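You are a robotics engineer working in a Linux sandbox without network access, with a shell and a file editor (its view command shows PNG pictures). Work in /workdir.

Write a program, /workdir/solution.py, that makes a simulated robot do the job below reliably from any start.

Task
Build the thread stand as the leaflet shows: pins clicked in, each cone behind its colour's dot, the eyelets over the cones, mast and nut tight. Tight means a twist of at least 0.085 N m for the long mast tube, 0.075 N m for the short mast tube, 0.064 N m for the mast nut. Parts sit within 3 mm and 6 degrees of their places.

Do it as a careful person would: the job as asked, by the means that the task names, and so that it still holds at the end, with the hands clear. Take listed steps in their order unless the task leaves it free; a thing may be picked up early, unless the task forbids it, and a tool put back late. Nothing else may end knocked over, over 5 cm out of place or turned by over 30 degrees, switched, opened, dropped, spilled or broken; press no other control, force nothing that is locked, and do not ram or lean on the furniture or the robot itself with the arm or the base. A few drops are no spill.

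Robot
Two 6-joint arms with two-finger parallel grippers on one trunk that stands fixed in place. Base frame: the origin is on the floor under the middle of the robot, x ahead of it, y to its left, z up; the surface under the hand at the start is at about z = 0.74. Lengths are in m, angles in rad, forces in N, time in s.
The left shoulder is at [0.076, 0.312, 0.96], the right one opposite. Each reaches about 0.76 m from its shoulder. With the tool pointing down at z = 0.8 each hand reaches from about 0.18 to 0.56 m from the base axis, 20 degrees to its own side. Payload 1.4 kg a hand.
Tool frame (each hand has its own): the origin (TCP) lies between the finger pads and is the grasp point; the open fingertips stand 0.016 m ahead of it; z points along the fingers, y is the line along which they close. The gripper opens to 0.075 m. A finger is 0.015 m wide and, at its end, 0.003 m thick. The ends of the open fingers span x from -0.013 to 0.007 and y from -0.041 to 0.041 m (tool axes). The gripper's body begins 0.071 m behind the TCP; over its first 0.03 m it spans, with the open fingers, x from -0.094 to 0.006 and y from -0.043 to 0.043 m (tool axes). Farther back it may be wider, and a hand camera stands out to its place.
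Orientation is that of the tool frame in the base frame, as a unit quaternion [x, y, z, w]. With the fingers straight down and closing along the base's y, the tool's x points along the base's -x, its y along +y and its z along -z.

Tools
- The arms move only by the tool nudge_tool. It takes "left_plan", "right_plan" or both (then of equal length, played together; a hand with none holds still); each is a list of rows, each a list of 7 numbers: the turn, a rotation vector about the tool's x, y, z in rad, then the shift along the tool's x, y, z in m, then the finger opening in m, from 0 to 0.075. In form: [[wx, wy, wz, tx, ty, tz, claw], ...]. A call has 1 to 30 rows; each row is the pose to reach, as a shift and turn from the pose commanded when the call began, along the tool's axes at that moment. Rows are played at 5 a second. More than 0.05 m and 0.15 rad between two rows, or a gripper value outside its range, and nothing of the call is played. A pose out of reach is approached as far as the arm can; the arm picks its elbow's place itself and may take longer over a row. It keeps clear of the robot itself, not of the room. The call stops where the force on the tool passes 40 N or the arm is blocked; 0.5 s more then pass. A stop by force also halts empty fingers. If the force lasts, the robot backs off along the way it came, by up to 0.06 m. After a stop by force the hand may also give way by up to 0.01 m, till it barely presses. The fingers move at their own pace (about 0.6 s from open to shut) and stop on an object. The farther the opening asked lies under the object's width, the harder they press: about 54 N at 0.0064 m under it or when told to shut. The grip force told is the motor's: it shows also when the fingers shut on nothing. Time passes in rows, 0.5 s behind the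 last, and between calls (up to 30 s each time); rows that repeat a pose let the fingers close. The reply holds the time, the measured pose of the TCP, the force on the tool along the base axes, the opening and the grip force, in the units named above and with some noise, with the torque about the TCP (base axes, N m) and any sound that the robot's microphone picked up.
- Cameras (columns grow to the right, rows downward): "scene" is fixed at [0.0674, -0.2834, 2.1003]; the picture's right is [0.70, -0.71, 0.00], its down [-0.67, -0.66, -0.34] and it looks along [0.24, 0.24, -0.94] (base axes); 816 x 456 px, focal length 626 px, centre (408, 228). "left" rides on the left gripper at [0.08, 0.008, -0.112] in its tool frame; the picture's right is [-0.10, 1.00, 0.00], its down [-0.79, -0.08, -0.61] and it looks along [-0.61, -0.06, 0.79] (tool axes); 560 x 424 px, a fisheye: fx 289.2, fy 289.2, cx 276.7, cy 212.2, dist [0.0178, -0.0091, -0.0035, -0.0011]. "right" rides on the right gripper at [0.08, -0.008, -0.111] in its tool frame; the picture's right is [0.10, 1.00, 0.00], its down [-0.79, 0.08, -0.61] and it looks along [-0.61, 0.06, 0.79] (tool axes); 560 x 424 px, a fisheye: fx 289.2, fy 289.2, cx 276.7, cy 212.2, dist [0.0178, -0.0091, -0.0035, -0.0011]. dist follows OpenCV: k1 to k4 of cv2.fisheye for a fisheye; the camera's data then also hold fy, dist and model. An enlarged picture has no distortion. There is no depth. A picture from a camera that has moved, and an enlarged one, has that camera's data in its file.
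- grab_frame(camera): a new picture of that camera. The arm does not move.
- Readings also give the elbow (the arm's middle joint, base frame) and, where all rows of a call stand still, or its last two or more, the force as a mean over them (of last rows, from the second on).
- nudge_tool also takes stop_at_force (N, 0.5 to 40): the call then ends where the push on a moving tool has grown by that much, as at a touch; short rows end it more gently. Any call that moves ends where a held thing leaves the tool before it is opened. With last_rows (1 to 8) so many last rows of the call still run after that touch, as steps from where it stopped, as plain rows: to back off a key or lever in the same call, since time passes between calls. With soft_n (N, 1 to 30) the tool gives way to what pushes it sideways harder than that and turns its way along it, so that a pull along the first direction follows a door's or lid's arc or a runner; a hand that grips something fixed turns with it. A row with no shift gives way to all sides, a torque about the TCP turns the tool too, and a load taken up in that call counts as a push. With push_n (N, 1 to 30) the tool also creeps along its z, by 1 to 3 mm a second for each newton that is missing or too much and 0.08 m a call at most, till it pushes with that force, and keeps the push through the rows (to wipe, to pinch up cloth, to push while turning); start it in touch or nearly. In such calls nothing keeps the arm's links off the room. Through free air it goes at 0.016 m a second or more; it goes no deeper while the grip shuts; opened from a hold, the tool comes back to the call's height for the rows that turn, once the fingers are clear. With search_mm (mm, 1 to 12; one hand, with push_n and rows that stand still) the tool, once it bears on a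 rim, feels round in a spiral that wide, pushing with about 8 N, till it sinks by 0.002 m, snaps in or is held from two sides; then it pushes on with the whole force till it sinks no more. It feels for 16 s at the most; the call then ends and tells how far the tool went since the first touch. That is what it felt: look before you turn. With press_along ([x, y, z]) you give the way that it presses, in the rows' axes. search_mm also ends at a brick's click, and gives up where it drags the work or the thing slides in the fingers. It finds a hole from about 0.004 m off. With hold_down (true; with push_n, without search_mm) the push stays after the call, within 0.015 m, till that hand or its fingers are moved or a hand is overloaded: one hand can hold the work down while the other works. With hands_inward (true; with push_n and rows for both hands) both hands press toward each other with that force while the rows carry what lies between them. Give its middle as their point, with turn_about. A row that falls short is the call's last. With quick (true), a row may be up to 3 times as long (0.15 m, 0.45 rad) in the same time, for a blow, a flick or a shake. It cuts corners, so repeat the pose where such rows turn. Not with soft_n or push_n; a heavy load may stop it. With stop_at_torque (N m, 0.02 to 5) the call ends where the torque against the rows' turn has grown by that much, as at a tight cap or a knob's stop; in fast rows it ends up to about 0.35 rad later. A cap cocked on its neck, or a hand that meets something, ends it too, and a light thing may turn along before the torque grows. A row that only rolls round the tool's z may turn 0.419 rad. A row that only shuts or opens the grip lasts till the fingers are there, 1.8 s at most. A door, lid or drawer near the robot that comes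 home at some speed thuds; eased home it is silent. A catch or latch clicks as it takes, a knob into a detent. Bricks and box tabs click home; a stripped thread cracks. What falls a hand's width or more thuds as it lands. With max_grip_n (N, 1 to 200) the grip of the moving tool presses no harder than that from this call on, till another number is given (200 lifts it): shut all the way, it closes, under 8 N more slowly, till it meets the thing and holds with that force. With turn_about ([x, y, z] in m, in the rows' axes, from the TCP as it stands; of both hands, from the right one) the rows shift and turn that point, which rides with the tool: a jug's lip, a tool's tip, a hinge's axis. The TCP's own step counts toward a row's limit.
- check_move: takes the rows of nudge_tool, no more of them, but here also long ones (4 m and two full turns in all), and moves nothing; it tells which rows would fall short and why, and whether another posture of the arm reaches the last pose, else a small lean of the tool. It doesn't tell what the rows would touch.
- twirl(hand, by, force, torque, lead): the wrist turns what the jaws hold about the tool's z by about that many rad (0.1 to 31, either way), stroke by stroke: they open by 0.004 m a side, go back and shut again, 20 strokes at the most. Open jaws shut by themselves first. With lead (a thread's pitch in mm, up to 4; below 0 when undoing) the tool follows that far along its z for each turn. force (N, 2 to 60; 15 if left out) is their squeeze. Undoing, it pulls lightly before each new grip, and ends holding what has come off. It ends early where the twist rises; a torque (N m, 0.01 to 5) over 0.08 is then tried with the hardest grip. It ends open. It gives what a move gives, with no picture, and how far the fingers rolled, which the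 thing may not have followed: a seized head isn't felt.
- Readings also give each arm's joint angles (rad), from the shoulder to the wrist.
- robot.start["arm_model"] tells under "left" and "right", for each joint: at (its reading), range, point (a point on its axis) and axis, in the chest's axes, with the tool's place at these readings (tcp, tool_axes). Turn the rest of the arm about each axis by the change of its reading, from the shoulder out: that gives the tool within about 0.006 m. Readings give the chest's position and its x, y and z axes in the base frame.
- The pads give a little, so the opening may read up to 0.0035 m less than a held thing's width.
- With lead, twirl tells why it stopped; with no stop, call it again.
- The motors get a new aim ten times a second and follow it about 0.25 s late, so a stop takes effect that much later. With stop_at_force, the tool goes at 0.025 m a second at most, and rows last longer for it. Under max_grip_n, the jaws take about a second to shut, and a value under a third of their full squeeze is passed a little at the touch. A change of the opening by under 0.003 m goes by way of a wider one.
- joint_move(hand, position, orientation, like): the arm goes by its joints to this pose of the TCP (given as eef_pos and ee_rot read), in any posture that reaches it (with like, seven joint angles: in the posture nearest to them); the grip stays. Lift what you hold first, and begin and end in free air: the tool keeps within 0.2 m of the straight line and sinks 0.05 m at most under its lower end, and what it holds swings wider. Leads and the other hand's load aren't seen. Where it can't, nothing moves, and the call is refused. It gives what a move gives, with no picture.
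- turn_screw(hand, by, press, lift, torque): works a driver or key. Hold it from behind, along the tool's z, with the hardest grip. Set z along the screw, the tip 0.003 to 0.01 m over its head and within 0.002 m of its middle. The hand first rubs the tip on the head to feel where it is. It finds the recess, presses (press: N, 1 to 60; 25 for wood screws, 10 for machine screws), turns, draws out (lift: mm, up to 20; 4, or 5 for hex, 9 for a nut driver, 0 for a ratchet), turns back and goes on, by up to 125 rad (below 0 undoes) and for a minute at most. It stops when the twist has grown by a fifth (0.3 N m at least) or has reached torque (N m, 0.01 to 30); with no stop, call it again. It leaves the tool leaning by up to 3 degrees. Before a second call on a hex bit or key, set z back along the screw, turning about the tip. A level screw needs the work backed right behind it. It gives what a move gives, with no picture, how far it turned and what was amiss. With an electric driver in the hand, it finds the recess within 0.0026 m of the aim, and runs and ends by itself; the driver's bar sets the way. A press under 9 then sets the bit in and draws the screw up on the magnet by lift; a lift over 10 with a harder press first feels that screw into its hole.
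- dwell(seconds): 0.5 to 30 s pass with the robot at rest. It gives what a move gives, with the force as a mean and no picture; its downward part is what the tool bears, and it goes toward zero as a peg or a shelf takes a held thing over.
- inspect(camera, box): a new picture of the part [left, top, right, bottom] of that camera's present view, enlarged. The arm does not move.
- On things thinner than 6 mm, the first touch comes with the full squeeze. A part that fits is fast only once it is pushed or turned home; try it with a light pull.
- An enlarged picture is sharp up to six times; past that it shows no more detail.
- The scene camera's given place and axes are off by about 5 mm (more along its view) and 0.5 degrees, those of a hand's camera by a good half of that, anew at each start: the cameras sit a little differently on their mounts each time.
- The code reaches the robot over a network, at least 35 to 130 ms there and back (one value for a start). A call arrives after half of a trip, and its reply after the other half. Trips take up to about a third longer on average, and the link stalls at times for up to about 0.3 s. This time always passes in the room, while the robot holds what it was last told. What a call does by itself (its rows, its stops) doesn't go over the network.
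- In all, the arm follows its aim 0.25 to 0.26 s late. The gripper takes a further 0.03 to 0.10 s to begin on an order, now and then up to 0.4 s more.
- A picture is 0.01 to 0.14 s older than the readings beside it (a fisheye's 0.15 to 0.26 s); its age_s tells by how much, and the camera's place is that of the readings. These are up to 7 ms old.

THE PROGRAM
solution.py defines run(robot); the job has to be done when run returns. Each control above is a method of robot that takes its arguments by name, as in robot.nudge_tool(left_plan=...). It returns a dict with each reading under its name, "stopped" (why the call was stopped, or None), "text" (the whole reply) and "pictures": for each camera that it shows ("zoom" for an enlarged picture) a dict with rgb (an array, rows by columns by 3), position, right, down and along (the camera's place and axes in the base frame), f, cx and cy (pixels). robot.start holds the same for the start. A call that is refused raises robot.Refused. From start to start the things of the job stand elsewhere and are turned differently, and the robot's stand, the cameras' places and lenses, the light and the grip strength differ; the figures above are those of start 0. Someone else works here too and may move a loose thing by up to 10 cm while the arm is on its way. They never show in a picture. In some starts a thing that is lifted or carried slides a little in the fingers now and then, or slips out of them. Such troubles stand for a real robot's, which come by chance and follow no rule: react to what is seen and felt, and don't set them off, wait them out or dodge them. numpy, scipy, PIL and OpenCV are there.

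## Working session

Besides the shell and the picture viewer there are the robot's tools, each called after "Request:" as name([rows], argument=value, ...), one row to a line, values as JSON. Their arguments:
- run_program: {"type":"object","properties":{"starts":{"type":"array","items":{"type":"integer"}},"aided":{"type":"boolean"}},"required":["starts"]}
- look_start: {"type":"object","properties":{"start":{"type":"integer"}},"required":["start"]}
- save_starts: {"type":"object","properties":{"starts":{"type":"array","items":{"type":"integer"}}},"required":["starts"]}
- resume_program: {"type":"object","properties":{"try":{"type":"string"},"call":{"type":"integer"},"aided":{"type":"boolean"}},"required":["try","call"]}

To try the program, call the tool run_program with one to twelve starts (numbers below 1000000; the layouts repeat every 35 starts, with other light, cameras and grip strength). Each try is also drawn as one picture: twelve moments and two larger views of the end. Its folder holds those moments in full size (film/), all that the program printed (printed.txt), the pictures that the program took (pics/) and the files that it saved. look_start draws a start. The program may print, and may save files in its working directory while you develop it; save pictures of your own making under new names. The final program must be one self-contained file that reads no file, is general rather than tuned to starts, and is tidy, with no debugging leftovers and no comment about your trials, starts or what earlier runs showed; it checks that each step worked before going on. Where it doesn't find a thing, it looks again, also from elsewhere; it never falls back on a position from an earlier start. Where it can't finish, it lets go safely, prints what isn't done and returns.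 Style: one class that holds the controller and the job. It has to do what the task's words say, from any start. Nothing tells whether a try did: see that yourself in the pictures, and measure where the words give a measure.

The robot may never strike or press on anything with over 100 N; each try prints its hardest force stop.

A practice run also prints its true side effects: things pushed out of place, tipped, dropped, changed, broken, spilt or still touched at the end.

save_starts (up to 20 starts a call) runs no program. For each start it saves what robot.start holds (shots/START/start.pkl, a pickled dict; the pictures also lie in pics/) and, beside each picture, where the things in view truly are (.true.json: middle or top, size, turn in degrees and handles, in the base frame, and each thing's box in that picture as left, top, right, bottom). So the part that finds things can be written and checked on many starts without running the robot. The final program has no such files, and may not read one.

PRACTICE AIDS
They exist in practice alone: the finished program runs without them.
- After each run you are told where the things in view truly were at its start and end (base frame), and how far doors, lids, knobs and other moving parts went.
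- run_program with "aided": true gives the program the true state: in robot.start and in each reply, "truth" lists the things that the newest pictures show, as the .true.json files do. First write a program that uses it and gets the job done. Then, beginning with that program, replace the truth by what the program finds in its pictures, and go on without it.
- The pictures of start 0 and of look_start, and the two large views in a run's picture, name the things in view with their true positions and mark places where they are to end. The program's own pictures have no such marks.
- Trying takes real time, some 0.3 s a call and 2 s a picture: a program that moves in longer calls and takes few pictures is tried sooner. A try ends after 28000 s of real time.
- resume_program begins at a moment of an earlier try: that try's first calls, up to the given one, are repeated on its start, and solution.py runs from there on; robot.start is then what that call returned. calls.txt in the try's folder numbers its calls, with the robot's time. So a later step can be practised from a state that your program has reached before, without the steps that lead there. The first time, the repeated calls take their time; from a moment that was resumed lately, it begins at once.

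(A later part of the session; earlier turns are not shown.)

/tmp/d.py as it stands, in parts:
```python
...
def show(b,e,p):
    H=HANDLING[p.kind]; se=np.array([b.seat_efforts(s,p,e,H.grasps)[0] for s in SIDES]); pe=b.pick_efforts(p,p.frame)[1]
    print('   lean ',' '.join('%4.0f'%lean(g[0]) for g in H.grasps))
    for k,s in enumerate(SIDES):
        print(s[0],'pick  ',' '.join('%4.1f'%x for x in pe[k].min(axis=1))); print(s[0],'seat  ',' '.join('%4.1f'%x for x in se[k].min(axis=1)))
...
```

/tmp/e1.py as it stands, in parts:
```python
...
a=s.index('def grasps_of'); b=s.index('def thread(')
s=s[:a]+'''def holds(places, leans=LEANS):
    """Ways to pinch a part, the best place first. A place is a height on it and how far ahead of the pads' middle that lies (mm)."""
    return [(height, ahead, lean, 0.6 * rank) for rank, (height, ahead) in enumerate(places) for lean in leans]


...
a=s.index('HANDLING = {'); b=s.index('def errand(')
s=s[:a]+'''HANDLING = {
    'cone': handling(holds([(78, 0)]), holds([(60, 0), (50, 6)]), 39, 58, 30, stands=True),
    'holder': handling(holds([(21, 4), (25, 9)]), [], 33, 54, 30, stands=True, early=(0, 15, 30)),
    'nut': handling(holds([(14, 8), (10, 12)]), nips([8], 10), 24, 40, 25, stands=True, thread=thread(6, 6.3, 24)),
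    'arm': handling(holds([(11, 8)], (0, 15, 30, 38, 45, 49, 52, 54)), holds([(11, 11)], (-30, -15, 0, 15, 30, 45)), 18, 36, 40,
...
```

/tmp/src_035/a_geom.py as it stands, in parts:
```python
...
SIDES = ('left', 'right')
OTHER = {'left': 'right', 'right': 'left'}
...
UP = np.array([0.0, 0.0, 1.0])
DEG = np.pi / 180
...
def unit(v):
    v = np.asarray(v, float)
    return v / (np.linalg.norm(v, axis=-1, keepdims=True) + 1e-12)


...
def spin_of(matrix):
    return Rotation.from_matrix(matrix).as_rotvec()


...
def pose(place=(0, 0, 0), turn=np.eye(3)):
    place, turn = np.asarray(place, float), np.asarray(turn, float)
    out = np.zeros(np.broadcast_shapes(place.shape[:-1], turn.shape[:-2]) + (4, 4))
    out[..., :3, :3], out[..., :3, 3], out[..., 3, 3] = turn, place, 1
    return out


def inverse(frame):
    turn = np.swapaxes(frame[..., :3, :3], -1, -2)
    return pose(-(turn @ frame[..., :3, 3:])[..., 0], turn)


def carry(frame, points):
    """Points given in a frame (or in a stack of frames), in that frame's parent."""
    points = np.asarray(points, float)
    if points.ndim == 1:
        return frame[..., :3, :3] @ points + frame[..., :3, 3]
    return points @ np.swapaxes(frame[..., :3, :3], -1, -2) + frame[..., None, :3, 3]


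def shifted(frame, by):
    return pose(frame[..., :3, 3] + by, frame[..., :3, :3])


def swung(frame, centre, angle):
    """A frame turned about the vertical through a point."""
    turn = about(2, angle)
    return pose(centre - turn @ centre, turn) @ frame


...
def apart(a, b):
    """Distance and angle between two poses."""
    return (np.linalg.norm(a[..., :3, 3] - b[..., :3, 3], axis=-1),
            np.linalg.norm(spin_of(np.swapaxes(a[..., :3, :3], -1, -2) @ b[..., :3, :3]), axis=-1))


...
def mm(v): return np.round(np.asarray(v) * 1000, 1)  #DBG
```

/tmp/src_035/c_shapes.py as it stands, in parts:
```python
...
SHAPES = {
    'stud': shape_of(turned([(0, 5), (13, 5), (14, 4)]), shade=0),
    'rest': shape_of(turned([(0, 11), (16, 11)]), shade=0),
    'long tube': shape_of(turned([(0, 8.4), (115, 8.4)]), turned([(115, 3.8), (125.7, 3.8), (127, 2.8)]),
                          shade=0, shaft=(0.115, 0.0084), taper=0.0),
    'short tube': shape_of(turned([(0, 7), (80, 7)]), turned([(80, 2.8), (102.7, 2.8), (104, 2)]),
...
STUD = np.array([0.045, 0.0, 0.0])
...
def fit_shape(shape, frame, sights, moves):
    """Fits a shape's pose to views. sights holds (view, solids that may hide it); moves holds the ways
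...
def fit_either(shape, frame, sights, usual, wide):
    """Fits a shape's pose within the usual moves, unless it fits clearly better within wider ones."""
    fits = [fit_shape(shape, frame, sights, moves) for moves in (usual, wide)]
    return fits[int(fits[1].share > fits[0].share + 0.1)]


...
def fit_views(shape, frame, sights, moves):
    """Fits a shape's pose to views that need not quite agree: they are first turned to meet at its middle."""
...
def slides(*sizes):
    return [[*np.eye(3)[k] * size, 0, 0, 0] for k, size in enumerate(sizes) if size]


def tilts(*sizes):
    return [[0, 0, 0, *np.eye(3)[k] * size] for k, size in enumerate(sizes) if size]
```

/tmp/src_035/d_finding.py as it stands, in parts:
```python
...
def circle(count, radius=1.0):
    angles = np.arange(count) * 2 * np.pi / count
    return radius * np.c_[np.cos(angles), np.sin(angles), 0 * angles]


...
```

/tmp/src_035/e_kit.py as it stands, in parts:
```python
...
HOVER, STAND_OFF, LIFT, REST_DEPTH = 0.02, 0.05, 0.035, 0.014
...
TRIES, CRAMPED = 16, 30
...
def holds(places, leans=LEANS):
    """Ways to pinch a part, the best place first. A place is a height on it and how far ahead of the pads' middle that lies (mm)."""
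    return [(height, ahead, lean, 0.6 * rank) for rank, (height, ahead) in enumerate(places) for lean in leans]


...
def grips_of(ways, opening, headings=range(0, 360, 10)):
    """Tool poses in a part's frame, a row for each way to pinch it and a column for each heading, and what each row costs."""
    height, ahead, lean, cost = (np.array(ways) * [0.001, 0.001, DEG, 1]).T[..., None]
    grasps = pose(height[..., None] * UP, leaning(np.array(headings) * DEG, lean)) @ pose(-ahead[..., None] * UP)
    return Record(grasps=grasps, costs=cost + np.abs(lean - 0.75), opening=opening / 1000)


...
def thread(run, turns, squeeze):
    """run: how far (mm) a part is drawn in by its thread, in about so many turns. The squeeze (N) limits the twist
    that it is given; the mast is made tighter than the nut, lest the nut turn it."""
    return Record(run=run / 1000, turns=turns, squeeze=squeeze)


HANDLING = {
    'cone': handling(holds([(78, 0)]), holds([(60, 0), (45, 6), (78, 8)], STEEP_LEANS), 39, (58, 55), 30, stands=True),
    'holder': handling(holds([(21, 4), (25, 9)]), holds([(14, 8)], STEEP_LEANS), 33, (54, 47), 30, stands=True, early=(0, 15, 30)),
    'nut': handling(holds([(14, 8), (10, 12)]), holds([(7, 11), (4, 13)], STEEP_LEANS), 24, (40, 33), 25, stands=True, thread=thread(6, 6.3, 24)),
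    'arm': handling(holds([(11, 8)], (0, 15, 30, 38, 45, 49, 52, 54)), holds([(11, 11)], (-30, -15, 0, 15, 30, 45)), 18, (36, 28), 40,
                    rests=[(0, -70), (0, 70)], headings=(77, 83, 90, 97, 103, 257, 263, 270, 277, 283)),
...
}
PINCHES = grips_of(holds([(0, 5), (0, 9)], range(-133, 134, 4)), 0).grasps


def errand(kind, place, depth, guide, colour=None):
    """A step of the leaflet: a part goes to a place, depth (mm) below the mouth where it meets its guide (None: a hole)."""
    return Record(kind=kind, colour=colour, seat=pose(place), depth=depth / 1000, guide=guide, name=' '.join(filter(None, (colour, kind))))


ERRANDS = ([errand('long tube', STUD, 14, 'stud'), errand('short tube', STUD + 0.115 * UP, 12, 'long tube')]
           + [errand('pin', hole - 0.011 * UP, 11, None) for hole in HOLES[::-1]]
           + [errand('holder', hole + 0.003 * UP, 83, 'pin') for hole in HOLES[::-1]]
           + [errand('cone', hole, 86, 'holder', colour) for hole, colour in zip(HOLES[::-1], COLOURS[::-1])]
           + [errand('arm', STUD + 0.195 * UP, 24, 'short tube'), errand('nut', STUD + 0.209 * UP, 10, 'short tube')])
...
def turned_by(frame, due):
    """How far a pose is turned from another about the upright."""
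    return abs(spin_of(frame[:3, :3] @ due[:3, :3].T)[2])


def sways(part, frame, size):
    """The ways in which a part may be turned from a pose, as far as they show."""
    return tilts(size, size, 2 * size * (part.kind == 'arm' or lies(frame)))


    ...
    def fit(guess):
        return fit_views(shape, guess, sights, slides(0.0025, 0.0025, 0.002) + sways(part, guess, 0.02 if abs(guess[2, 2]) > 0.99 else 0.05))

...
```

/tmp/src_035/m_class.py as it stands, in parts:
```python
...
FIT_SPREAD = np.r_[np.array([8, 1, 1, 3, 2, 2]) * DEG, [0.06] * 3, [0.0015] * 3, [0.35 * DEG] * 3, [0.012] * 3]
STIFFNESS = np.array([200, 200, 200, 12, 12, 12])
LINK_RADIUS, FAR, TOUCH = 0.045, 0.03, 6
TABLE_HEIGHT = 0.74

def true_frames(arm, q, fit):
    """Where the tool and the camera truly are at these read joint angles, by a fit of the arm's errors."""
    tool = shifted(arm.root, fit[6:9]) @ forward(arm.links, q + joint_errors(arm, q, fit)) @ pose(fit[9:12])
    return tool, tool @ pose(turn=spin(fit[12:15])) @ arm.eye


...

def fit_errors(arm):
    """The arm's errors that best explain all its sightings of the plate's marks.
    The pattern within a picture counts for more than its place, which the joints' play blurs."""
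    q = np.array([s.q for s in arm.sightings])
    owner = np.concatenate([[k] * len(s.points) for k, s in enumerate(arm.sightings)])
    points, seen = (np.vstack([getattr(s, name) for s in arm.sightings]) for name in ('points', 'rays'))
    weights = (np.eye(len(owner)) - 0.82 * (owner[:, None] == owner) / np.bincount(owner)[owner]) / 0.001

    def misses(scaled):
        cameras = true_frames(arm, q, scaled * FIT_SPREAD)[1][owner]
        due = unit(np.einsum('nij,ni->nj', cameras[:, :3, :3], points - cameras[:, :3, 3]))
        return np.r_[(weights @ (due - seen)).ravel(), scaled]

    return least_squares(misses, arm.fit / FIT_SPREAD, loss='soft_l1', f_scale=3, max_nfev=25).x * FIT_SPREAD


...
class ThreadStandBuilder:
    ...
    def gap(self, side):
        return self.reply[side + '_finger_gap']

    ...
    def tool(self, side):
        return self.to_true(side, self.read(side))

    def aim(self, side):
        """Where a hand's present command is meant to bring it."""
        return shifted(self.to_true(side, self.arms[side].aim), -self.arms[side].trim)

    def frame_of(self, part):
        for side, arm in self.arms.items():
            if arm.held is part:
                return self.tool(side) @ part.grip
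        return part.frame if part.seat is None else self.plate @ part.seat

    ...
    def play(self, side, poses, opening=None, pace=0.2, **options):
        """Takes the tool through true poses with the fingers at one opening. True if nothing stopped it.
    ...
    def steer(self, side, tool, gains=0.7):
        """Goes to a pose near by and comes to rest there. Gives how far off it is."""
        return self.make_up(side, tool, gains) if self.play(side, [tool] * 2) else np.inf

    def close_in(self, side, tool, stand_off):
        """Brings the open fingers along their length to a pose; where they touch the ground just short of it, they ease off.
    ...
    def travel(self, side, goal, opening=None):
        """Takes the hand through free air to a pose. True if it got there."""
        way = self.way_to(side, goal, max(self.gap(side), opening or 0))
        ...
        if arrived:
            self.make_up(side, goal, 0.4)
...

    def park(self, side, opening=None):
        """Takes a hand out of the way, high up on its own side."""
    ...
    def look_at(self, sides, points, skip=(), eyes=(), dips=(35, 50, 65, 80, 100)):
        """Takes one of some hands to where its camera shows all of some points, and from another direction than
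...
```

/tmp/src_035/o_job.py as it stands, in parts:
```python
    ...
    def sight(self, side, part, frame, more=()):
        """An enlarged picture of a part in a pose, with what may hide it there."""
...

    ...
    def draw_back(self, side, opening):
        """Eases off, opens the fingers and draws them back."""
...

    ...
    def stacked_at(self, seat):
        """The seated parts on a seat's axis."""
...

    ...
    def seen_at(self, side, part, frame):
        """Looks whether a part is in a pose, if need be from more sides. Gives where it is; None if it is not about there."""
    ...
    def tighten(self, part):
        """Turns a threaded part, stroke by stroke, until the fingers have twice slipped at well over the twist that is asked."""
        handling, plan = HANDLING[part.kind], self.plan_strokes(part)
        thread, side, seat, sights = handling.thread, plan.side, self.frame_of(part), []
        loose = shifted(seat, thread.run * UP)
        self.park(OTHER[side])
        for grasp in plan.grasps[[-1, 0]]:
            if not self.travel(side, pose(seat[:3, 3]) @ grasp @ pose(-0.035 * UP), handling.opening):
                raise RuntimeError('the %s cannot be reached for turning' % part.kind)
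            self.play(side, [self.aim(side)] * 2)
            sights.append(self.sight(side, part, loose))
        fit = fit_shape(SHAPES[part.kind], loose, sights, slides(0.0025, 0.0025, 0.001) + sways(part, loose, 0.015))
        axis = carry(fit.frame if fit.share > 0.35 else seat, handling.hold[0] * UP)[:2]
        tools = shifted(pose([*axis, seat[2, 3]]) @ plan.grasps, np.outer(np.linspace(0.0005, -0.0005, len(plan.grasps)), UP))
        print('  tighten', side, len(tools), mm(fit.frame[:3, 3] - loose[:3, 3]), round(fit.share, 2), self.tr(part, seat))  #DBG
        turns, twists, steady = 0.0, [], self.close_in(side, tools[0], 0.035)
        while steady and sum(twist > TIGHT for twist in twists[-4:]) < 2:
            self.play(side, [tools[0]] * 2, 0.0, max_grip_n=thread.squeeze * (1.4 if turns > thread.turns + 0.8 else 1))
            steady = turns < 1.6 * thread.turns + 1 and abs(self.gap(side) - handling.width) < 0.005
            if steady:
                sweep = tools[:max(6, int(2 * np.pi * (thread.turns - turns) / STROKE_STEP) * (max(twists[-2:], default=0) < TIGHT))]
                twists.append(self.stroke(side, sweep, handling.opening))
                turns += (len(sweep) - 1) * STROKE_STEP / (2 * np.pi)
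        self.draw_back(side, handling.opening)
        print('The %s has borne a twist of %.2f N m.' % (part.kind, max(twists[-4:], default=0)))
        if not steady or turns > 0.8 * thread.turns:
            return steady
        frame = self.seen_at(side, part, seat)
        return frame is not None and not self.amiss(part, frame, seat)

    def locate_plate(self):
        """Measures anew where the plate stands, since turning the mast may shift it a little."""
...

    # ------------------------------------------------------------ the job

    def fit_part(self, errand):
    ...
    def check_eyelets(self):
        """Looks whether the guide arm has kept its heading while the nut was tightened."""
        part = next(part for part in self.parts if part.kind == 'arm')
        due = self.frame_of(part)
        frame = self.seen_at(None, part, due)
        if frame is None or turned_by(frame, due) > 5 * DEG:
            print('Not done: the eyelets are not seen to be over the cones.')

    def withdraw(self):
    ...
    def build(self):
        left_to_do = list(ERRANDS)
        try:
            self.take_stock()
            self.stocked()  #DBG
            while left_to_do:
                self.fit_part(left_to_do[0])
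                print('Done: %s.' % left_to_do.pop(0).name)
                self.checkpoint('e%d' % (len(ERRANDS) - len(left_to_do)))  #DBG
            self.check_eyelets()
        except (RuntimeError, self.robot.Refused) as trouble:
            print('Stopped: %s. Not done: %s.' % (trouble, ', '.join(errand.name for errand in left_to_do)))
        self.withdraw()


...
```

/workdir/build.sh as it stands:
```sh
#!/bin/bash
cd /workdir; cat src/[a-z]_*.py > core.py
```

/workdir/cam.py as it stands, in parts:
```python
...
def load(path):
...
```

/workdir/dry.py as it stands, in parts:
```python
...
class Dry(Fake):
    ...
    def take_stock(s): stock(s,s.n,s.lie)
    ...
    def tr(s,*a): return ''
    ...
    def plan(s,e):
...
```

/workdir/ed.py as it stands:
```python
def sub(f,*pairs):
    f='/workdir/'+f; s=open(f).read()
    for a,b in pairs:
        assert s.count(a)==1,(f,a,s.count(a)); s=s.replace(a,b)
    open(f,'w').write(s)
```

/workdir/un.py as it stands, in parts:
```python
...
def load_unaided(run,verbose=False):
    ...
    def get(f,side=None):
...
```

View /tmp/v.png

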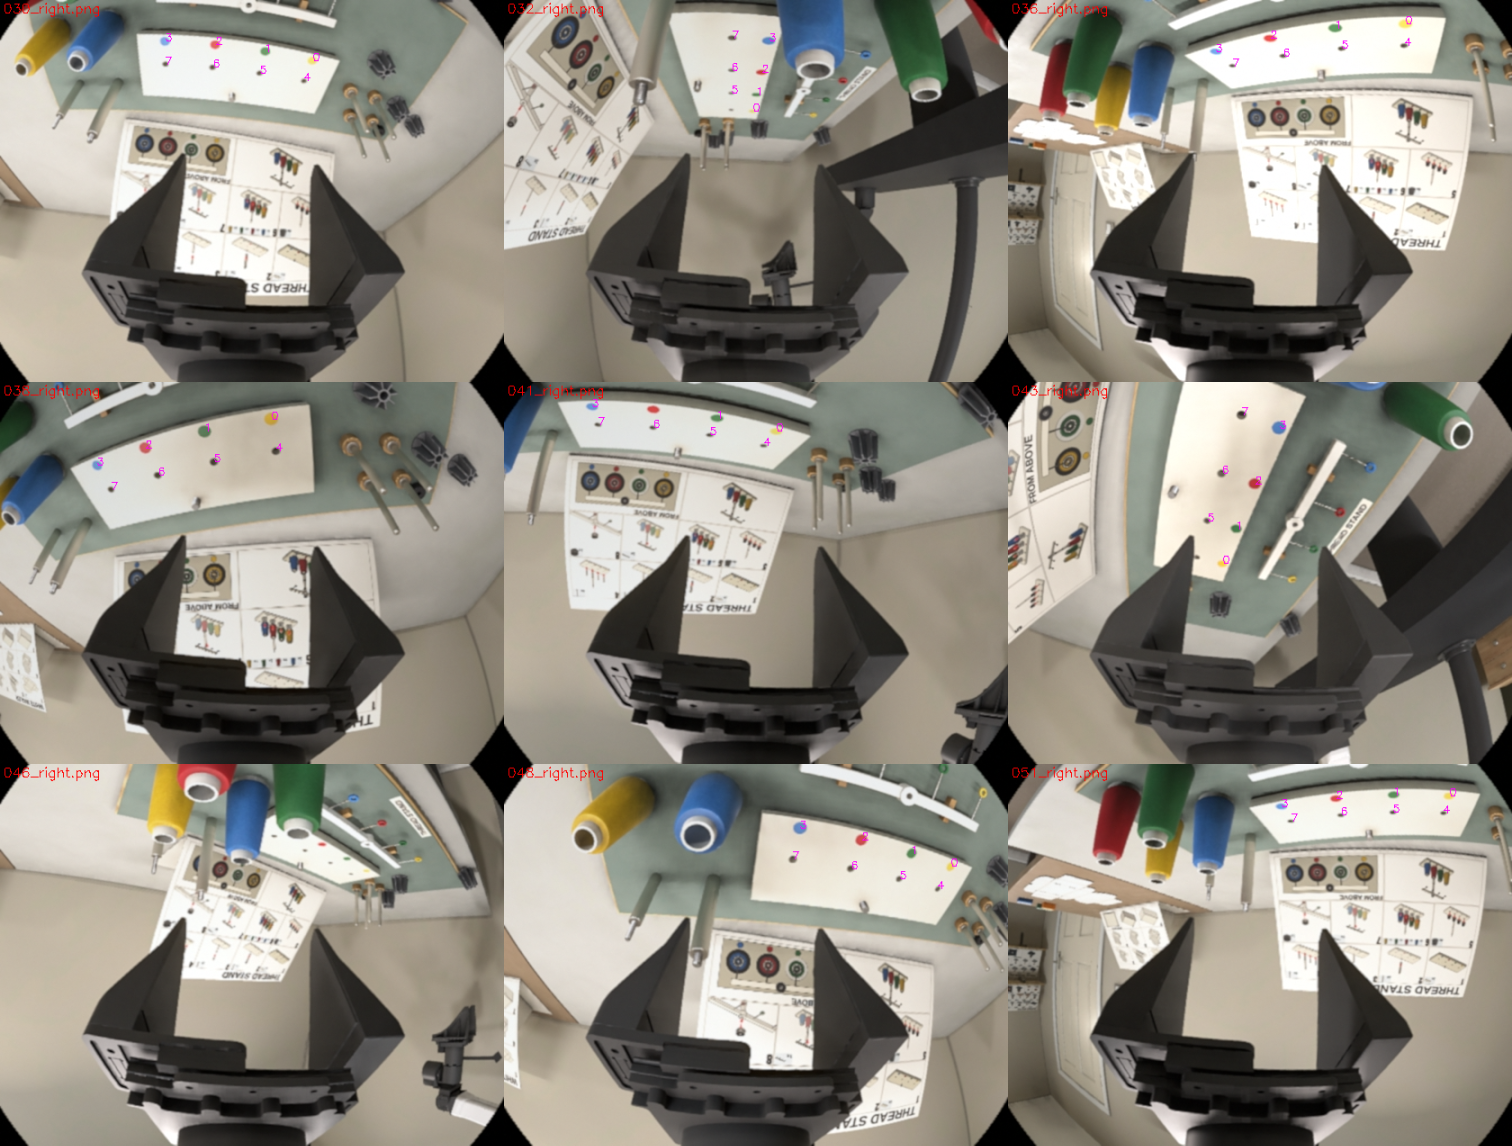

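```bash
cd /workdir; cat > /tmp/c4.py <<'E'
import sys,glob; sys.path.insert(0,'/workdir')
from an import *
def res(a,s,fit):
    cam=true_frames(a,s.q,fit)[1]; due=unit((s.points-cam[:3,3])@cam[:3,:3]); d=(due-s.rays)*1000
    return np.linalg.norm(d.mean(axis=0))
R=[]; moves=[]
for f in sorted(glob.glob('runs/*/log.pkl')):
    if int(f[5:8])<27: continue
    try: D=pickle.load(open(f,'rb'))
    except Exception as e: continue
    L=D['log']
    for v in D['views']:
        side=v['side']; a=Record(**D['arms'][side]); n=v['n']
        if n>len(L) or L[n-1][0] not in('grab_frame','inspect'): continue
        prev=[r for nm,ar,r in L[:n-1] if nm=='nudge_tool']
        if not prev: continue
        r=prev[-1]; P=pose(r[side+'_eef_pos'],Rotation.from_quat(r[side+'_ee_rot']).as_matrix())
        d,an_=apart(P,v['told']@inverse(a.mount)); dt=L[n-1][2].get('t',0)-r['t']
        moves.append((d*1000,an_*1000,dt,v['whole']))
        s=[s for s in a.sightings if np.allclose(s.q,v['q'])]
        if s: R.append((res(a,s[0],a.fit),d*1000,an_*1000,dt,f[5:17],n))
R.sort(reverse=True)
for r in R[:14]: print(np.round(r[:4],2),r[4:])
A=np.array([r[:4] for r in R]); print(len(A),np.percentile(A,[50,90,99],axis=0).round(2))
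for r in sorted(R,key=lambda r:-r[2])[:10]: print('  mv',np.round(r[:4],2),r[4:])
M=np.array(moves); print(len(M),np.percentile(M,[50,90,97,99,99.8],axis=0).round(2))
print(L[n-1][2].keys())
E
python /tmp/c4.py
```

```text
[ 27.82   0.29   2.29 -41.5 ] ('027_start252', 17)
[ 17.16   0.99   2.69 -56.  ] ('033_start495', 30)
[ 15.43   0.54   1.23 -37.6 ] ('027_start252', 15)
[12.32  0.23  1.95 -4.2 ] ('027_start252', 3)
[  8.54   0.44   1.89 -80.2 ] ('029_start321', 32)
[  8.3    0.81   3.72 -34.  ] ('029_start322', 16)
[  7.92   0.62   2.99 -51.5 ] ('031_start431', 22)
[  7.77   0.57   0.8  -67.9 ] ('033_start495', 36)
[   7.5     0.45    3.18 -138.  ] ('027_start252', 62)
[   6.92    0.38    2.07 -117.5 ] ('027_start267', 57)
[  6.85   0.13   1.39 -29.3 ] ('027_start252', 11)
[ 6.82  0.21  4.89 -9.1 ] ('034_start519', 5)
[   6.79    0.26    1.3  -140.5 ] ('029_start321', 66)
[  6.54   0.5    1.32 -40.7 ] ('033_start493', 22)
766 [[  2.27   0.43   1.66 -46.95]
 [  4.44   0.74   2.8  -10.8 ]
 [  7.59   1.04   4.79  -3.46]]
  mv [  2.53   1.05   6.18 -76.2 ] ('029_start344', 35)
  mv [  4.6    1.17   5.99 -74.6 ] ('033_start497', 37)
  mv [  4.38   0.66   5.33 -16.6 ] ('029_start322', 7)
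  mv [   1.31    0.56    5.2  -112.2 ] ('029_start337', 58)
  mv [  2.66   0.66   5.   -61.7 ] ('034_start501', 29)
  mv [ 6.82  0.21  4.89 -9.1 ] ('034_start519', 5)
  mv [  0.39   0.57   4.83 -72.2 ] ('028_start287', 31)
  mv [  0.5    0.84   4.79 -13.8 ] ('028_start287', 7)
  mv [  3.98   0.47   4.79 -12.1 ] ('034_start501', 7)
  mv [  0.21   0.48   4.72 -12.9 ] ('029_start337', 7)
8092 [[   0.42    1.66 -470.7     1.  ]
 [   0.72    2.92  -93.62    1.  ]
 [   0.88    3.75  -28.9     1.  ]
 [   1.01    4.32  -11.      1.  ]
 [   1.29    5.04   -4.02    1.  ]]
dict_keys(['stopped', 'text', '4.14 times; it has an f, cx and cy of its own', 'truth'])
```

```bash
cd /workdir; cat > /tmp/c5.py <<'E'
import sys,glob; sys.path.insert(0,'/workdir')
from an import *
def res(a,s,fit):
    cam=true_frames(a,s.q,fit)[1]; due=unit((s.points-cam[:3,3])@cam[:3,:3]); d=(due-s.rays)*1000
    return d.mean(axis=0)
R=[]
t=time.time()
for f in sorted(glob.glob('runs/*/log.pkl')):
    if int(f[5:8])<27: continue
    try: D=pickle.load(open(f,'rb'))
    except Exception as e: continue
    for side in SIDES:
        a=Record(**D['arms'][side]); S=a.sightings; f0=a.fit.copy()
        if len(S)<6: continue
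        for k,s in enumerate(S):
            r=np.linalg.norm(res(a,s,f0)); loo=None
            if r>5.5:
                a.sightings=S[:k]+S[k+1:]; loo=res(a,s,fit_errors(a))
            R.append((r,loo,s.q,f[5:17],side,k,len(s.points)))
print(time.time()-t,a.links.limits.T)
for r in sorted([r for r in R if r[1] is not None],key=lambda r:-np.linalg.norm(r[1]))[:14]: print(round(r[0],1),r[1].round(1),r[2].round(2),r[3:])
q0=np.array([0.62,0.95,0.68,1.44,0.16,0.84])
print('like the outlier')
for r in sorted(R,key=lambda r:np.abs(r[2]-q0)[1:4].max())[:10]: print(round(r[0],1),r[2].round(2),r[3:])
E
python /tmp/c5.py
```

```text
3.5185658931732178 [[-2.583 -1.536  0.035 -1.536 -1.536 -2.059]
 [ 3.019  2.059  3.054  1.536  1.536  2.059]]
27.8 [-16.   37.6  26.2] [-0.81  0.95  0.66  1.42 -0.15 -0.49] ('027_start252', 'left', 7, 8)
17.2 [-12.5 -23.4 -15.8] [0.9  0.97 0.58 1.33 0.12 0.61] ('033_start495', 'right', 3, 8)
12.3 [ 14.  -13.2  -8.6] [-0.88  0.45  1.17  1.32 -0.22 -0.86] ('027_start252', 'left', 0, 7)
15.4 [19.9  3.6  5.2] [ 0.28 -0.6   2.55  0.74  0.69  0.91] ('027_start252', 'left', 6, 5)
7.8 [12.1 13.2  9. ] [ 0.7   0.14  1.92  0.98  0.03 -1.93] ('033_start495', 'right', 5, 8)
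6.0 [ 10.9 -11.7  -0.4] [-0.96 -0.16  2.35  0.64 -0.84 -1.  ] ('029_start322', 'left', 3, 8)
6.1 [8.9 6.8 6.1] [0.99 0.57 1.32 0.8  0.29 0.66] ('033_start495', 'right', 7, 8)
7.9 [-7.9 -7.4 -4.2] [ 0.02  0.46  1.58  1.34 -0.84 -1.93] ('031_start431', 'right', 1, 8)
6.8 [  2.3 -10.3  -4.8] [-0.39  0.4   1.59  1.06 -0.16 -0.58] ('027_start252', 'left', 4, 8)
5.7 [-3.  -9.1 -6.4] [-0.75  0.59  1.27  1.27  0.2   1.8 ] ('027_start255', 'left', 2, 7)
8.3 [11.  -2.2  1.6] [ 0.3  -0.63  2.56  0.77  0.69  0.93] ('029_start322', 'left', 6, 7)
8.5 [-9.6  4.4  3.9] [-0.09 -0.51  2.53  0.47 -0.62 -0.64] ('029_start321', 'right', 5, 5)
6.4 [-0.1  9.1  6. ] [-0.41  0.49  1.25  1.35  0.04 -0.9 ] ('033_start498', 'left', 6, 8)
6.5 [-2.7 -9.2 -4.6] [-0.14  0.63  1.34  1.3  -0.87 -1.74] ('033_start493', 'right', 1, 6)
like the outlier
27.8 [-0.81  0.95  0.66  1.42 -0.15 -0.49] ('027_start252', 'left', 7, 8)
2.6 [-0.5   0.96  0.64  1.4  -0.14 -0.71] ('033_start493', 'left', 6, 8)
3.4 [-0.62  0.92  0.72  1.42 -0.15 -0.87] ('027_start251', 'left', 7, 8)
3.6 [-0.5   0.96  0.63  1.4  -0.14 -0.71] ('034_start493', 'left', 6, 8)
4.0 [0.46 0.98 0.63 1.41 0.06 0.46] ('033_start499', 'right', 5, 8)
1.8 [ 1.02  0.92  0.74  1.46  0.06 -1.55] ('033_start497', 'right', 2, 8)
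0.7 [ 1.03  0.92  0.74  1.46  0.08 -1.55] ('031_start436', 'right', 3, 8)
5.5 [-0.49  0.95  0.66  1.38 -0.09 -0.44] ('030_start400', 'left', 7, 8)
1.7 [-0.99  0.89  0.74  1.39 -0.24 -1.22] ('029_start337', 'left', 6, 8)
5.3 [-0.63  0.91  0.74  1.41 -0.16 -0.89] ('028_start286', 'left', 6, 8)
```

```bash
cd /workdir; python - <<'E'
from ed import sub
sub('src/m_class.py',
('''def fit_errors(arm):
    """The arm's errors that best explain all its sightings of the plate's marks.
    The pattern within a picture counts for more than its place, which the joints' play blurs."""
    q = np.array([s.q for s in arm.sightings])
    owner = np.concatenate([[k] * len(s.points) for k, s in enumerate(arm.sightings)])
    points, seen = (np.vstack([getattr(s, name) for s in arm.sightings]) for name in ('points', 'rays'))
''','''def explain(arm, sightings):
    """The arm's errors that best explain some sightings of the plate's marks, and the cost of what is left over.
    The pattern within a picture counts for more than its place, which the joints' play blurs."""
    q = np.array([s.q for s in sightings])
    owner = np.concatenate([[k] * len(s.points) for k, s in enumerate(sightings)])
    points, seen = (np.vstack([getattr(s, name) for s in sightings]) for name in ('points', 'rays'))
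'''),
('''    return least_squares(misses, arm.fit / FIT_SPREAD, loss='soft_l1', f_scale=3, max_nfev=25).x * FIT_SPREAD
''','''    best = least_squares(misses, arm.fit / FIT_SPREAD, loss='soft_l1', f_scale=3, max_nfev=25)
    return Record(fit=best.x * FIT_SPREAD, cost=best.cost)


def fit_errors(arm):
    """The arm's errors by its sightings, leaving out any that are at odds with the rest."""
    sightings = arm.sightings
    best = explain(arm, sightings)
    while len(sightings) > 3 and best.cost > ODD:
        rest, better = min(((rest, explain(arm, rest)) for rest in itertools.combinations(sightings, len(sightings) - 1)),
                           key=lambda option: option[1].cost)
        if better.cost > best.cost - ODD:
            break
        sightings, best = rest, better
    return best.fit
'''),
("STIFFNESS = np.array([200, 200, 200, 12, 12, 12])\n","STIFFNESS = np.array([200, 200, 200, 12, 12, 12])\nODD = 40\n"))
E
bash build.sh; cat > /tmp/c6.py <<'E'
import sys,glob; sys.path.insert(0,'/workdir')
from un import *
R=[]
def do(name,a):
    S=a.sightings
    if len(S)<6: return
    for n in (4,6,len(S)):
        c=explain(a,S[:n]).cost; l=sorted(c-explain(a,r).cost for r in itertools.combinations(S[:n],n-1))
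        R.append((n if n<7 else 9,l[-1],l[-2],c,name))
for f in sorted(glob.glob('runs/*/log.pkl')):
    if int(f[5:8])<27: continue
    try: D=pickle.load(open(f,'rb'))
    except Exception as e: continue
    for side in SIDES: do(f[5:17]+side[0],Record(**D['arms'][side]))
t=time.time(); b,fs,get,V=load_unaided('035_start551',True); print(time.time()-t)
for s in SIDES: do('551'+s,b.arms[s])
for n in (4,6,9):
    r=sorted([r for r in R if r[0]==n],key=lambda r:-r[1]); print(n,np.percentile([x[1] for x in r],[50,90]),np.percentile([x[3] for x in r],[50,90]))
    for x in r[:9]: print('   ',np.round(x[1:4],1),x[4])
n=[int(os.path.basename(f).split('_')[0]) for f in fs]
k=max(i for i in range(len(n)-1) if n[i+1]-n[i]>60)
S=[(get(f,'right'),[]) for f in fs[k-1:k+1]]; F=pose(STUD+0.215*UP)
for z in (0.001,0.004):
    f=fit_shape(SHAPES['nut'],F,S,slides(0.003,0.003,z)+tilts(.015,.015)); print(mm(f.frame[:3,3]-F[:3,3]),f.share)
E
time python /tmp/c6.py | grep -v left.png
```

```text
030_right.png 8 [ 0.2 -0.5 -0.4 -1.3 -0.4  0.1 -0.5 -0.6 -0.   0.  -0.  -0.  -0.1 -0.1  0.  -0.1 -0.1 -0. ]
032_right.png 7 [ 0.6 -0.2 -0.6 -1.3  0.2  1.5 -0.3 -0.8  0.   0.4  0.  -0.3 -0.2  1.1  0.2 -0.  -0.1  0. ]
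036_right.png 8 [ 0.5 -0.2  0.4 -1.5  0.2  1.3 -0.3 -0.8  0.1  0.9 -0.1  0.4 -1.1  1.3  0.2 -0.2  0.   0.1]
038_right.png 8 [ 0.5 -0.2  0.4 -1.5  0.2  1.3 -0.3 -0.8  0.1  0.9 -0.1  0.4 -1.1  1.3  0.2 -0.2  0.   0.1]
041_right.png 7 [ 0.6  0.   0.1 -1.5  0.2  1.5 -0.3 -0.8  0.1  0.7 -0.2  0.6 -0.8  1.   0.3 -0.3 -0.2 -0.1]
043_right.png 7 [ 0.5  0.1 -0.3 -1.3  0.1  1.4 -0.3 -0.8  0.1  0.1  0.   0.1 -1.1  1.   0.2 -0.2  0.   0.2]
046_right.png 0 [ 0.5  0.1 -0.3 -1.3  0.1  1.4 -0.3 -0.8  0.1  0.1  0.   0.1 -1.1  1.   0.2 -0.2  0.   0.2]
048_right.png 8 [ 0.6  0.1 -0.1 -1.3  0.1  1.6 -0.3 -0.9  0.1 -0.1  0.4 -0.3 -0.5  0.9  0.2 -0.4 -0.3 -0. ]
051_right.png 8 [ 0.6  0.2 -0.1 -1.3  0.1  1.6 -0.3 -0.9  0.1  0.   0.4 -0.3 -0.5  0.8  0.2 -0.6 -0.3  0. ]
054_right.png 6 [ 0.6  0.1 -0.1 -1.3  0.1  1.6 -0.3 -0.9  0.1 -0.   0.4 -0.4 -0.6  0.7  0.2 -0.2 -0.2  0.1]
063_right.png 0 [ 0.6  0.1 -0.1 -1.3  0.1  1.6 -0.3 -0.9  0.1 -0.   0.4 -0.4 -0.6  0.7  0.2 -0.2 -0.2  0.1]
074_right.png 0 [ 0.6  0.1 -0.1 -1.3  0.1  1.6 -0.3 -0.9  0.1 -0.   0.4 -0.4 -0.6  0.7  0.2 -0.2 -0.2  0.1]
076_right.png 6 [ 0.6  0.  -0.1 -1.3  0.1  1.6 -0.3 -0.9  0.1 -0.1  0.4 -0.6 -0.6  0.6  0.2  0.1 -0.2  0.2]
083_right.png 0 [ 0.6  0.  -0.1 -1.3  0.1  1.6 -0.3 -0.9  0.1 -0.1  0.4 -0.6 -0.6  0.6  0.2  0.1 -0.2  0.2]
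093_right.png 0 [ 0.6  0.  -0.1 -1.3  0.1  1.6 -0.3 -0.9  0.1 -0.1  0.4 -0.6 -0.6  0.6  0.2  0.1 -0.2  0.2]
106_right.png 0 [ 0.6  0.  -0.1 -1.3  0.1  1.6 -0.3 -0.9  0.1 -0.1  0.4 -0.6 -0.6  0.6  0.2  0.1 -0.2  0.2]
3.8565053939819336
4 [4.084 7.786] [ 7.875 12.669]
    [51.7 25.  61.3] 551right
    [41.  16.  45.2] 033_start495r
    [13.1  7.2 15.5] 030_start414r
    [12.9 10.3 18.1] 031_start431r
    [12.3 11.4 19.7] 029_start322l
    [11.   9.6 15. ] 027_start251r
    [10.9 10.5 15.8] 034_start519l
    [ 8.   7.9 15.4] 028_start287l
    [ 7.9  7.9 11.7] 029_start344l
6 [ 6.2   10.808] [16.027 24.577]
    [107.3  37.  127.5] 551right
    [76.5 37.9 94. ] 033_start495r
    [15.3 10.3 26.8] 031_start431r
    [13.5 12.4 26.6] 029_start332r
    [12.8 10.8 27.6] 030_start414l
    [12.5  7.8 26.6] 030_start403l
    [11.8  9.1 24.8] 029_start337r
    [11.6 11.2 21.6] 034_start519l
    [10.9  7.5 25. ] 033_start497r
9 [ 8.409 17.792] [28.885 45.176]
    [243.4  39.  298.3] 027_start252l
    [163.8  32.6 193.6] 551right
    [123.   40.6 160.4] 033_start495r
    [24.4 16.  58.2] 029_start322l
    [22.2 16.9 52.2] 031_start431r
    [21.1  6.9 37.9] 030_start400l
    [20.8 12.2 46.2] 027_start255l
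    [18.8 10.6 54.2] 029_start344r
    [18.  12.9 35.2] 030_start414l
[5.6 2.3 0.7] 0.49645726189330674
[5.5 0.9 0.1] 0.4276951270411122
real	0m33.748s
user	0m34.590s
sys	0m0.152s
```

```bash
cd /workdir; grep -n "def swung" -A5 src/a_geom.py; grep -n "def turned_by" -A5 src/*.py; grep -n "def leaning" -A6 src/a_geom.py; sed -n 76,82p src/c_shapes.py; python - <<'E'
from ed import sub
sub('src/m_class.py',("ODD = 40\n",""),("LINK_RADIUS, FAR, TOUCH = 0.045, 0.03, 6\n","LINK_RADIUS, FAR, TOUCH, ODD = 0.045, 0.03, 6, 32\n"))
sub('src/e_kit.py',("""PINCHES = grips_of(holds([(0, 5), (0, 9)], range(-133, 134, 4)), 0).grasps
""","""PINCHES = grips_of(holds([(0, 5), (0, 9)], range(-133, 134, 4)), 0).grasps
BAR_PINCHES = np.vstack([shifted(grips_of(holds([(7, 6)], (-30, -15, 0, 15, 30, 45)), 0, (90, 270)).grasps.reshape(-1, 4, 4), [0, y, 0])
                         for y in (-0.06, 0.06)])
"""))
sub('src/o_job.py',
("""        fit = fit_shape(SHAPES[part.kind], loose, sights, slides(0.0025, 0.0025, 0.001) + sways(part, loose, 0.015))
        axis = carry(fit.frame if fit.share > 0.35 else seat, handling.hold[0] * UP)[:2]
        tools = shifted(pose([*axis, seat[2, 3]]) @ plan.grasps, np.outer(np.linspace(0.0005, -0.0005, len(plan.grasps)), UP))
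""","""        fit = fit_either(SHAPES[part.kind], loose, sights, *(slides(0.0025, 0.0025, z) + sways(part, loose, 0.015) for z in (0.001, 0.004)))
        seen = fit.frame if fit.share > 0.35 else seat
        foot = [*carry(seen, handling.hold[0] * UP)[:2], max(seat[2, 3], seen[2, 3] - thread.run - 0.001)]
        tools = shifted(pose(foot) @ plan.grasps, np.outer(np.linspace(0.0005, -0.0005, len(plan.grasps)), UP))
"""),
("""    # ------------------------------------------------------------ the job
""",'''    def find_heading(self, part):
        """Looks from two sides how far the guide arm is turned on the mast. Gives its pose; None if it does not show."""
        due, sights = self.frame_of(part), []
        sweep = carry(due, circle(8, 0.11))
        for _ in range(2):
            side = self.look_at(SIDES, sweep, self.stacked_at(part.seat), [view.pose[:3, 3] for view, _ in sights], (15, 25, 35, 50, 65))
            if side:
                sights.append(self.sight(side, part, due, sweep))
        fit = max((fit_views(SHAPES['arm'], frame, sights, slides(0.002, 0.002, 0.002) + tilts(0.01, 0.01, 0.06))
                   for frame in swung(due, due[:3, 3], np.arange(-90, 91, 6) * DEG)), key=lambda one: one.share)
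        print('  heading', len(sights), mm(fit.frame[:3, 3] - due[:3, 3]), (spin_of(fit.frame[:3, :3] @ due[:3, :3].T) / DEG).round(1), round(fit.share, 2), self.tr(part, fit.frame))  #DBG
        return fit.frame if fit.share > 0.3 else None

    def swing_back(self, part, frame):
        """Pinches the bar of the guide arm, which is turned to some pose, and swings it about the mast to where it belongs."""
        handling, seat, axis = HANDLING['arm'], part.seat, frame[:3, 3]
        angles = np.linspace(0, spin_of(self.frame_of(part)[:3, :3] @ frame[:3, :3].T)[2], 10)
        ways = np.array([swung(tool, axis, angles) for tool in frame @ BAR_PINCHES])
        efforts = np.array([self.efforts(side, part, ways[:, ::3], handling.opening, LIFT).max(axis=1) for side in SIDES])
        hand, k = np.unravel_index(efforts.argmin(), efforts.shape)
        side, tools, part.frame, part.seat = SIDES[hand], ways[k], frame, None
        self.park(OTHER[side])
        if efforts.min() < CRAMPED and self.travel(side, tools[0] @ pose(-STAND_OFF * UP), handling.opening):
            if self.close_in(side, tools[0], STAND_OFF) and self.play(side, [self.aim(side)] * 3, 0.0, max_grip_n=handling.squeeze):
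                self.play(side, tools, pace=0.05)
                self.steer(side, tools[-1])
                self.steer(side, tools[-1], 0)
                print('  swung', side, k, mm(self.gap(side)), mm(self.tool(side)[:3, 3] - tools[-1][:3, 3]), self.reply[side + '_force'], [(t['name'][:6], t['yaw']) for t in self.truth if t['centre'][2] > 0.82 and 'cone' not in t['name']])  #DBG
            self.draw_back(side, handling.opening)
        part.seat = seat

    # ------------------------------------------------------------ the job
'''),
('''        """Looks whether the guide arm has kept its heading while the nut was tightened."""
        part = next(part for part in self.parts if part.kind == 'arm')
        due = self.frame_of(part)
        frame = self.seen_at(None, part, due)
        if frame is None or turned_by(frame, due) > 5 * DEG:
            print('Not done: the eyelets are not seen to be over the cones.')
''','''        """Looks whether the guide arm has kept its heading while the nut was tightened. If not, sets it right and tightens anew."""
        part, nut = (next(part for part in self.parts if part.kind == kind) for kind in ('arm', 'nut'))
        for tries_left in (3, 2, 1, 0):
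            due = self.frame_of(part)
            frame = self.seen_at(None, part, due)
            if frame is None or turned_by(frame, due) > 4 * DEG:
                frame = self.find_heading(part)
            if frame is not None and turned_by(frame, due) < 4 * DEG:
                print('Done: eyelets over the cones.')
                return
            if frame is not None and tries_left:
                self.swing_back(part, frame)
                if not self.tighten(nut):
                    raise RuntimeError('the nut does not draw tight')
                self.locate_plate()
        raise RuntimeError('the eyelets are not seen to be over the cones')
'''),
("""            print('Stopped: %s. Not done: %s.' % (trouble, ', '.join(errand.name for errand in left_to_do)))""",
"""            print('Stopped: %s. Not done: %s.' % (trouble, ', '.join([errand.name for errand in left_to_do] + ['eyelets over the cones'])))"""))
E
bash build.sh; cat dry.py | head -60
```

```text
78:def swung(frame, centre, angle):
79-    """A frame turned about the vertical through a point."""
80-    turn = about(2, angle)
81-    return pose(centre - turn @ centre, turn) @ frame
82-
83-
src/e_kit.py:81:def turned_by(frame, due):
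src/e_kit.py-82-    """How far a pose is turned from another about the upright."""
src/e_kit.py-83-    return abs(spin_of(frame[:3, :3] @ due[:3, :3].T)[2])
src/e_kit.py-84-
src/e_kit.py-85-
src/e_kit.py-86-def sways(part, frame, size):
90:def leaning(heading, lean):
91-    """Tool orientation: fingers down, then leaned toward a heading; they close level."""
92-    return about(2, heading) @ about(1, np.pi - np.asarray(lean))
93-
94-
95-def apart(a, b):
96-    """Distance and angle between two poses."""
    'arm': shape_of(turned([(0, 9), (14, 9)]), block((-6, 6), (-108, -6), (3, 11)), block((-6, 6), (6, 108), (3, 11)),
                    *(turned([(5.5, 6), (8.5, 6)], at) for at in EYELETS[:, :2] * 1000), shade=0),
}
STUD = np.array([0.045, 0.0, 0.0])


def is_rod(shape):
import os; os.environ['OMP_NUM_THREADS']=os.environ['OPENBLAS_NUM_THREADS']='1'
from fake import *
import io,contextlib
cv2.setNumThreads(1)
core.fit_shape=lambda shape,frame,sights,moves:Record(frame=frame,share=0.6,seen=50,score=1)
core.measure_marks=lambda v,w:(list(w),project(v,MARKS[list(w)]))
core.match_marks=lambda v:([],None)
class Dry(Fake):
    calls=0; strokes=0; cur=None; truth=[]
    def __init__(s,n,lie):
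        super().__init__(n); s.robot=Record(Refused=KeyError); s.n=n; s.lie=lie; s.notes=[]
        for k in SIDES: s.reply[k+'_force']=s.reply[k+'_wrist_torque']=[0,0,0]
    def take_stock(s): stock(s,s.n,s.lie)
    def stocked(s): pass
    def find_again(s,part,place):
        s.notes.append('again')
        for k in SIDES: s.park(k,OPEN)
        if part.frame[2,2]>0.7: part.frame=resting(SHAPES[part.kind],carry(part.frame,SHAPES[part.kind].middle),UP)
    def keep_watch(s):
        for k in SIDES: s.park(k,OPEN)
    def peek(s,*a): pass
    def checkpoint(s,n): pass
    def tr(s,*a): return ''
    def fit_part(s,e): s.cur=e; s.strokes=0; super().fit_part(e)
    def look_at(s,sides,points,*a,**k):
        r=super().look_at(sides,points,*a,**k)
        if r is None: s.notes.append('nolook:%s%d'%(s.cur.name,len(sides)))
        return r
    def travel(s,side,goal,opening=None):
        r=super().travel(side,goal,opening)
        if not r: s.notes.append('noway:%s/%s'%(s.cur.name,sys._getframe(1).f_code.co_name))
        return r
    def plan(s,e):
        p=super().plan(e)
        if p.stages: s.notes.append(('rough:' if p.rough else 'stage:')+e.name)
        return p
    def call(s,name,**a):
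        r=super().call(name,**a); s.calls+=1; r['t']=round(s.t)
        for k in SIDES:
            if k+'_plan' in a:
                if r[k+'_finger_gap']==0: r[k+'_finger_gap']=HANDLING[s.cur.kind].width
                if s.cur and s.cur.kind=='pin': s.clicks+=1
        return r
    def stroke(s,side,tools,opening):
        super().stroke(side,tools,opening); s.strokes+=apart(tools[0],tools[-1])[1]/2/np.pi
        return 0.3*(s.strokes>HANDLING[s.cur.kind].thread.turns)
if __name__=='__main__':
  for a in sys.argv[1:]:
    n,lie=(a.split(':')+[0])[:2]; b=Dry(int(n),float(lie)*DEG); t0=time.process_time(); f=io.StringIO()
    try:
        with contextlib.redirect_stdout(f): b.build()
    finally: open('/tmp/dry_%s.txt'%a,'w').write(f.getvalue())
    print(a,'cpu %.0f t %.0f calls %d pics %d'%(time.process_time()-t0,b.t,b.calls,b.pics),b.notes,[l[:70] for l in f.getvalue().split('\n') if l.startswith(('Stopped','While'))],flush=True)
```

```bash
cd /workdir; cat > /tmp/d3.py <<'E'
import sys; sys.path.insert(0,'/workdir')
from dry import *
for n in (0,1,3,6,10,13,17,22,26,29,31,34):
    b=Dry(n,0); b.take_stock(); b.cur=ERRANDS[-2]; b.searching=False
    for e in ERRANDS:
        p=next(p for p in b.parts if (p.kind,p.colour)==(e.kind,e.colour) and p.seat is None); p.seat=e.seat
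    part=next(p for p in b.parts if p.kind=='arm'); out=[]
    for a in (-45,-8,8,46):
        f=io.StringIO(); t0=time.process_time()
        with contextlib.redirect_stdout(f):
            b.find_heading(part); due=b.frame_of(part); b.swing_back(part,swung(due,due[:3,3],a*DEG))
        L=f.getvalue().split('\n'); out.append((a,[' '.join(l.split()[:3 if 'swung' in l else 2]) for l in L if 'swung' in l or 'heading' in l]))
    print(n,out,b.notes,flush=True)
E
time python /tmp/d3.py
```

```text
0 [(-45, ['heading 2']), (-8, ['heading 2']), (8, ['heading 2']), (46, ['heading 2'])] []
1 [(-45, ['heading 2']), (-8, ['heading 2']), (8, ['heading 2']), (46, ['heading 2'])] []
3 [(-45, ['heading 2']), (-8, ['heading 2']), (8, ['heading 2']), (46, ['heading 2'])] []
6 [(-45, ['heading 2', 'swung right 10']), (-8, ['heading 2', 'swung right 10']), (8, ['heading 2', 'swung left 23']), (46, ['heading 2', 'swung left 23'])] []
10 [(-45, ['heading 2', 'swung right 10']), (-8, ['heading 2', 'swung right 10']), (8, ['heading 2', 'swung right 10']), (46, ['heading 2', 'swung left 23'])] []
13 [(-45, ['heading 2', 'swung right 10']), (-8, ['heading 2', 'swung right 10']), (8, ['heading 2', 'swung left 23']), (46, ['heading 2', 'swung left 23'])] []
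17 [(-45, ['heading 2', 'swung right 10']), (-8, ['heading 2', 'swung right 10']), (8, ['heading 2', 'swung left 23']), (46, ['heading 2', 'swung left 23'])] []
22 [(-45, ['heading 2', 'swung right 10']), (-8, ['heading 2', 'swung right 10']), (8, ['heading 2', 'swung left 23']), (46, ['heading 2', 'swung left 23'])] []
26 [(-45, ['heading 2', 'swung right 22']), (-8, ['heading 2', 'swung right 22']), (8, ['heading 2']), (46, ['heading 2'])] []
29 [(-45, ['heading 2', 'swung right 10']), (-8, ['heading 2', 'swung right 10']), (8, ['heading 2', 'swung left 23']), (46, ['heading 2', 'swung left 23'])] []
31 [(-45, ['heading 2', 'swung right 10']), (-8, ['heading 2', 'swung right 10']), (8, ['heading 2', 'swung right 10']), (46, ['heading 2', 'swung left 23'])] []
34 [(-45, ['heading 2']), (-8, ['heading 2']), (8, ['heading 2']), (46, ['heading 2'])] []
real	0m8.122s
user	0m7.677s
sys	0m0.272s
```

```bash
cd /workdir; python - <<'E'
from ed import sub
sub('src/e_kit.py',("""BAR_PINCHES = np.vstack([shifted(grips_of(holds([(7, 6)], (-30, -15, 0, 15, 30, 45)), 0, (90, 270)).grasps.reshape(-1, 4, 4), [0, y, 0])
                         for y in (-0.06, 0.06)])
""","""BAR_PINCHES = np.vstack([shifted(grips_of(holds([(7, 7)], range(0, 76, 5)), 0, (90, 270)).grasps.reshape(-1, 4, 4), [0, y, 0])
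                         for y in (-0.07, -0.05, -0.02, 0.02, 0.05, 0.07)])
"""))
E
bash build.sh; time python /tmp/d3.py
```

```text
0 [(-45, ['heading 2', 'swung right 124']), (-8, ['heading 2', 'swung right 124']), (8, ['heading 2', 'swung left 189']), (46, ['heading 2', 'swung left 189'])] []
1 [(-45, ['heading 2', 'swung right 62']), (-8, ['heading 2', 'swung right 62']), (8, ['heading 2', 'swung left 189']), (46, ['heading 2', 'swung left 189'])] []
3 [(-45, ['heading 2', 'swung right 124']), (-8, ['heading 2', 'swung right 124']), (8, ['heading 2', 'swung left 189']), (46, ['heading 2', 'swung left 189'])] []
6 [(-45, ['heading 2', 'swung right 26']), (-8, ['heading 2', 'swung right 56']), (8, ['heading 2', 'swung left 155']), (46, ['heading 2', 'swung left 155'])] []
10 [(-45, ['heading 2', 'swung right 28']), (-8, ['heading 2', 'swung right 26']), (8, ['heading 2', 'swung right 56']), (46, ['heading 2', 'swung left 153'])] []
13 [(-45, ['heading 2', 'swung right 24']), (-8, ['heading 2', 'swung right 24']), (8, ['heading 2', 'swung left 153']), (46, ['heading 2', 'swung left 183'])] []
17 [(-45, ['heading 2', 'swung right 26']), (-8, ['heading 2', 'swung right 56']), (8, ['heading 2', 'swung left 155']), (46, ['heading 2', 'swung left 155'])] []
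22 [(-45, ['heading 2', 'swung right 50']), (-8, ['heading 2', 'swung left 153']), (8, ['heading 2', 'swung left 185']), (46, ['heading 2', 'swung left 181'])] []
26 [(-45, ['heading 2', 'swung right 180']), (-8, ['heading 2', 'swung left 189']), (8, ['heading 2', 'swung left 185']), (46, ['heading 2', 'swung left 189'])] []
29 [(-45, ['heading 2', 'swung right 58']), (-8, ['heading 2', 'swung right 58']), (8, ['heading 2', 'swung left 185']), (46, ['heading 2', 'swung left 187'])] []
31 [(-45, ['heading 2', 'swung right 28']), (-8, ['heading 2', 'swung right 26']), (8, ['heading 2', 'swung right 56']), (46, ['heading 2', 'swung left 153'])] []
34 [(-45, ['heading 2', 'swung right 28']), (-8, ['heading 2', 'swung right 28']), (8, ['heading 2', 'swung left 157']), (46, ['heading 2', 'swung left 157'])] []
real	0m13.628s
user	0m13.272s
sys	0m0.307s
```

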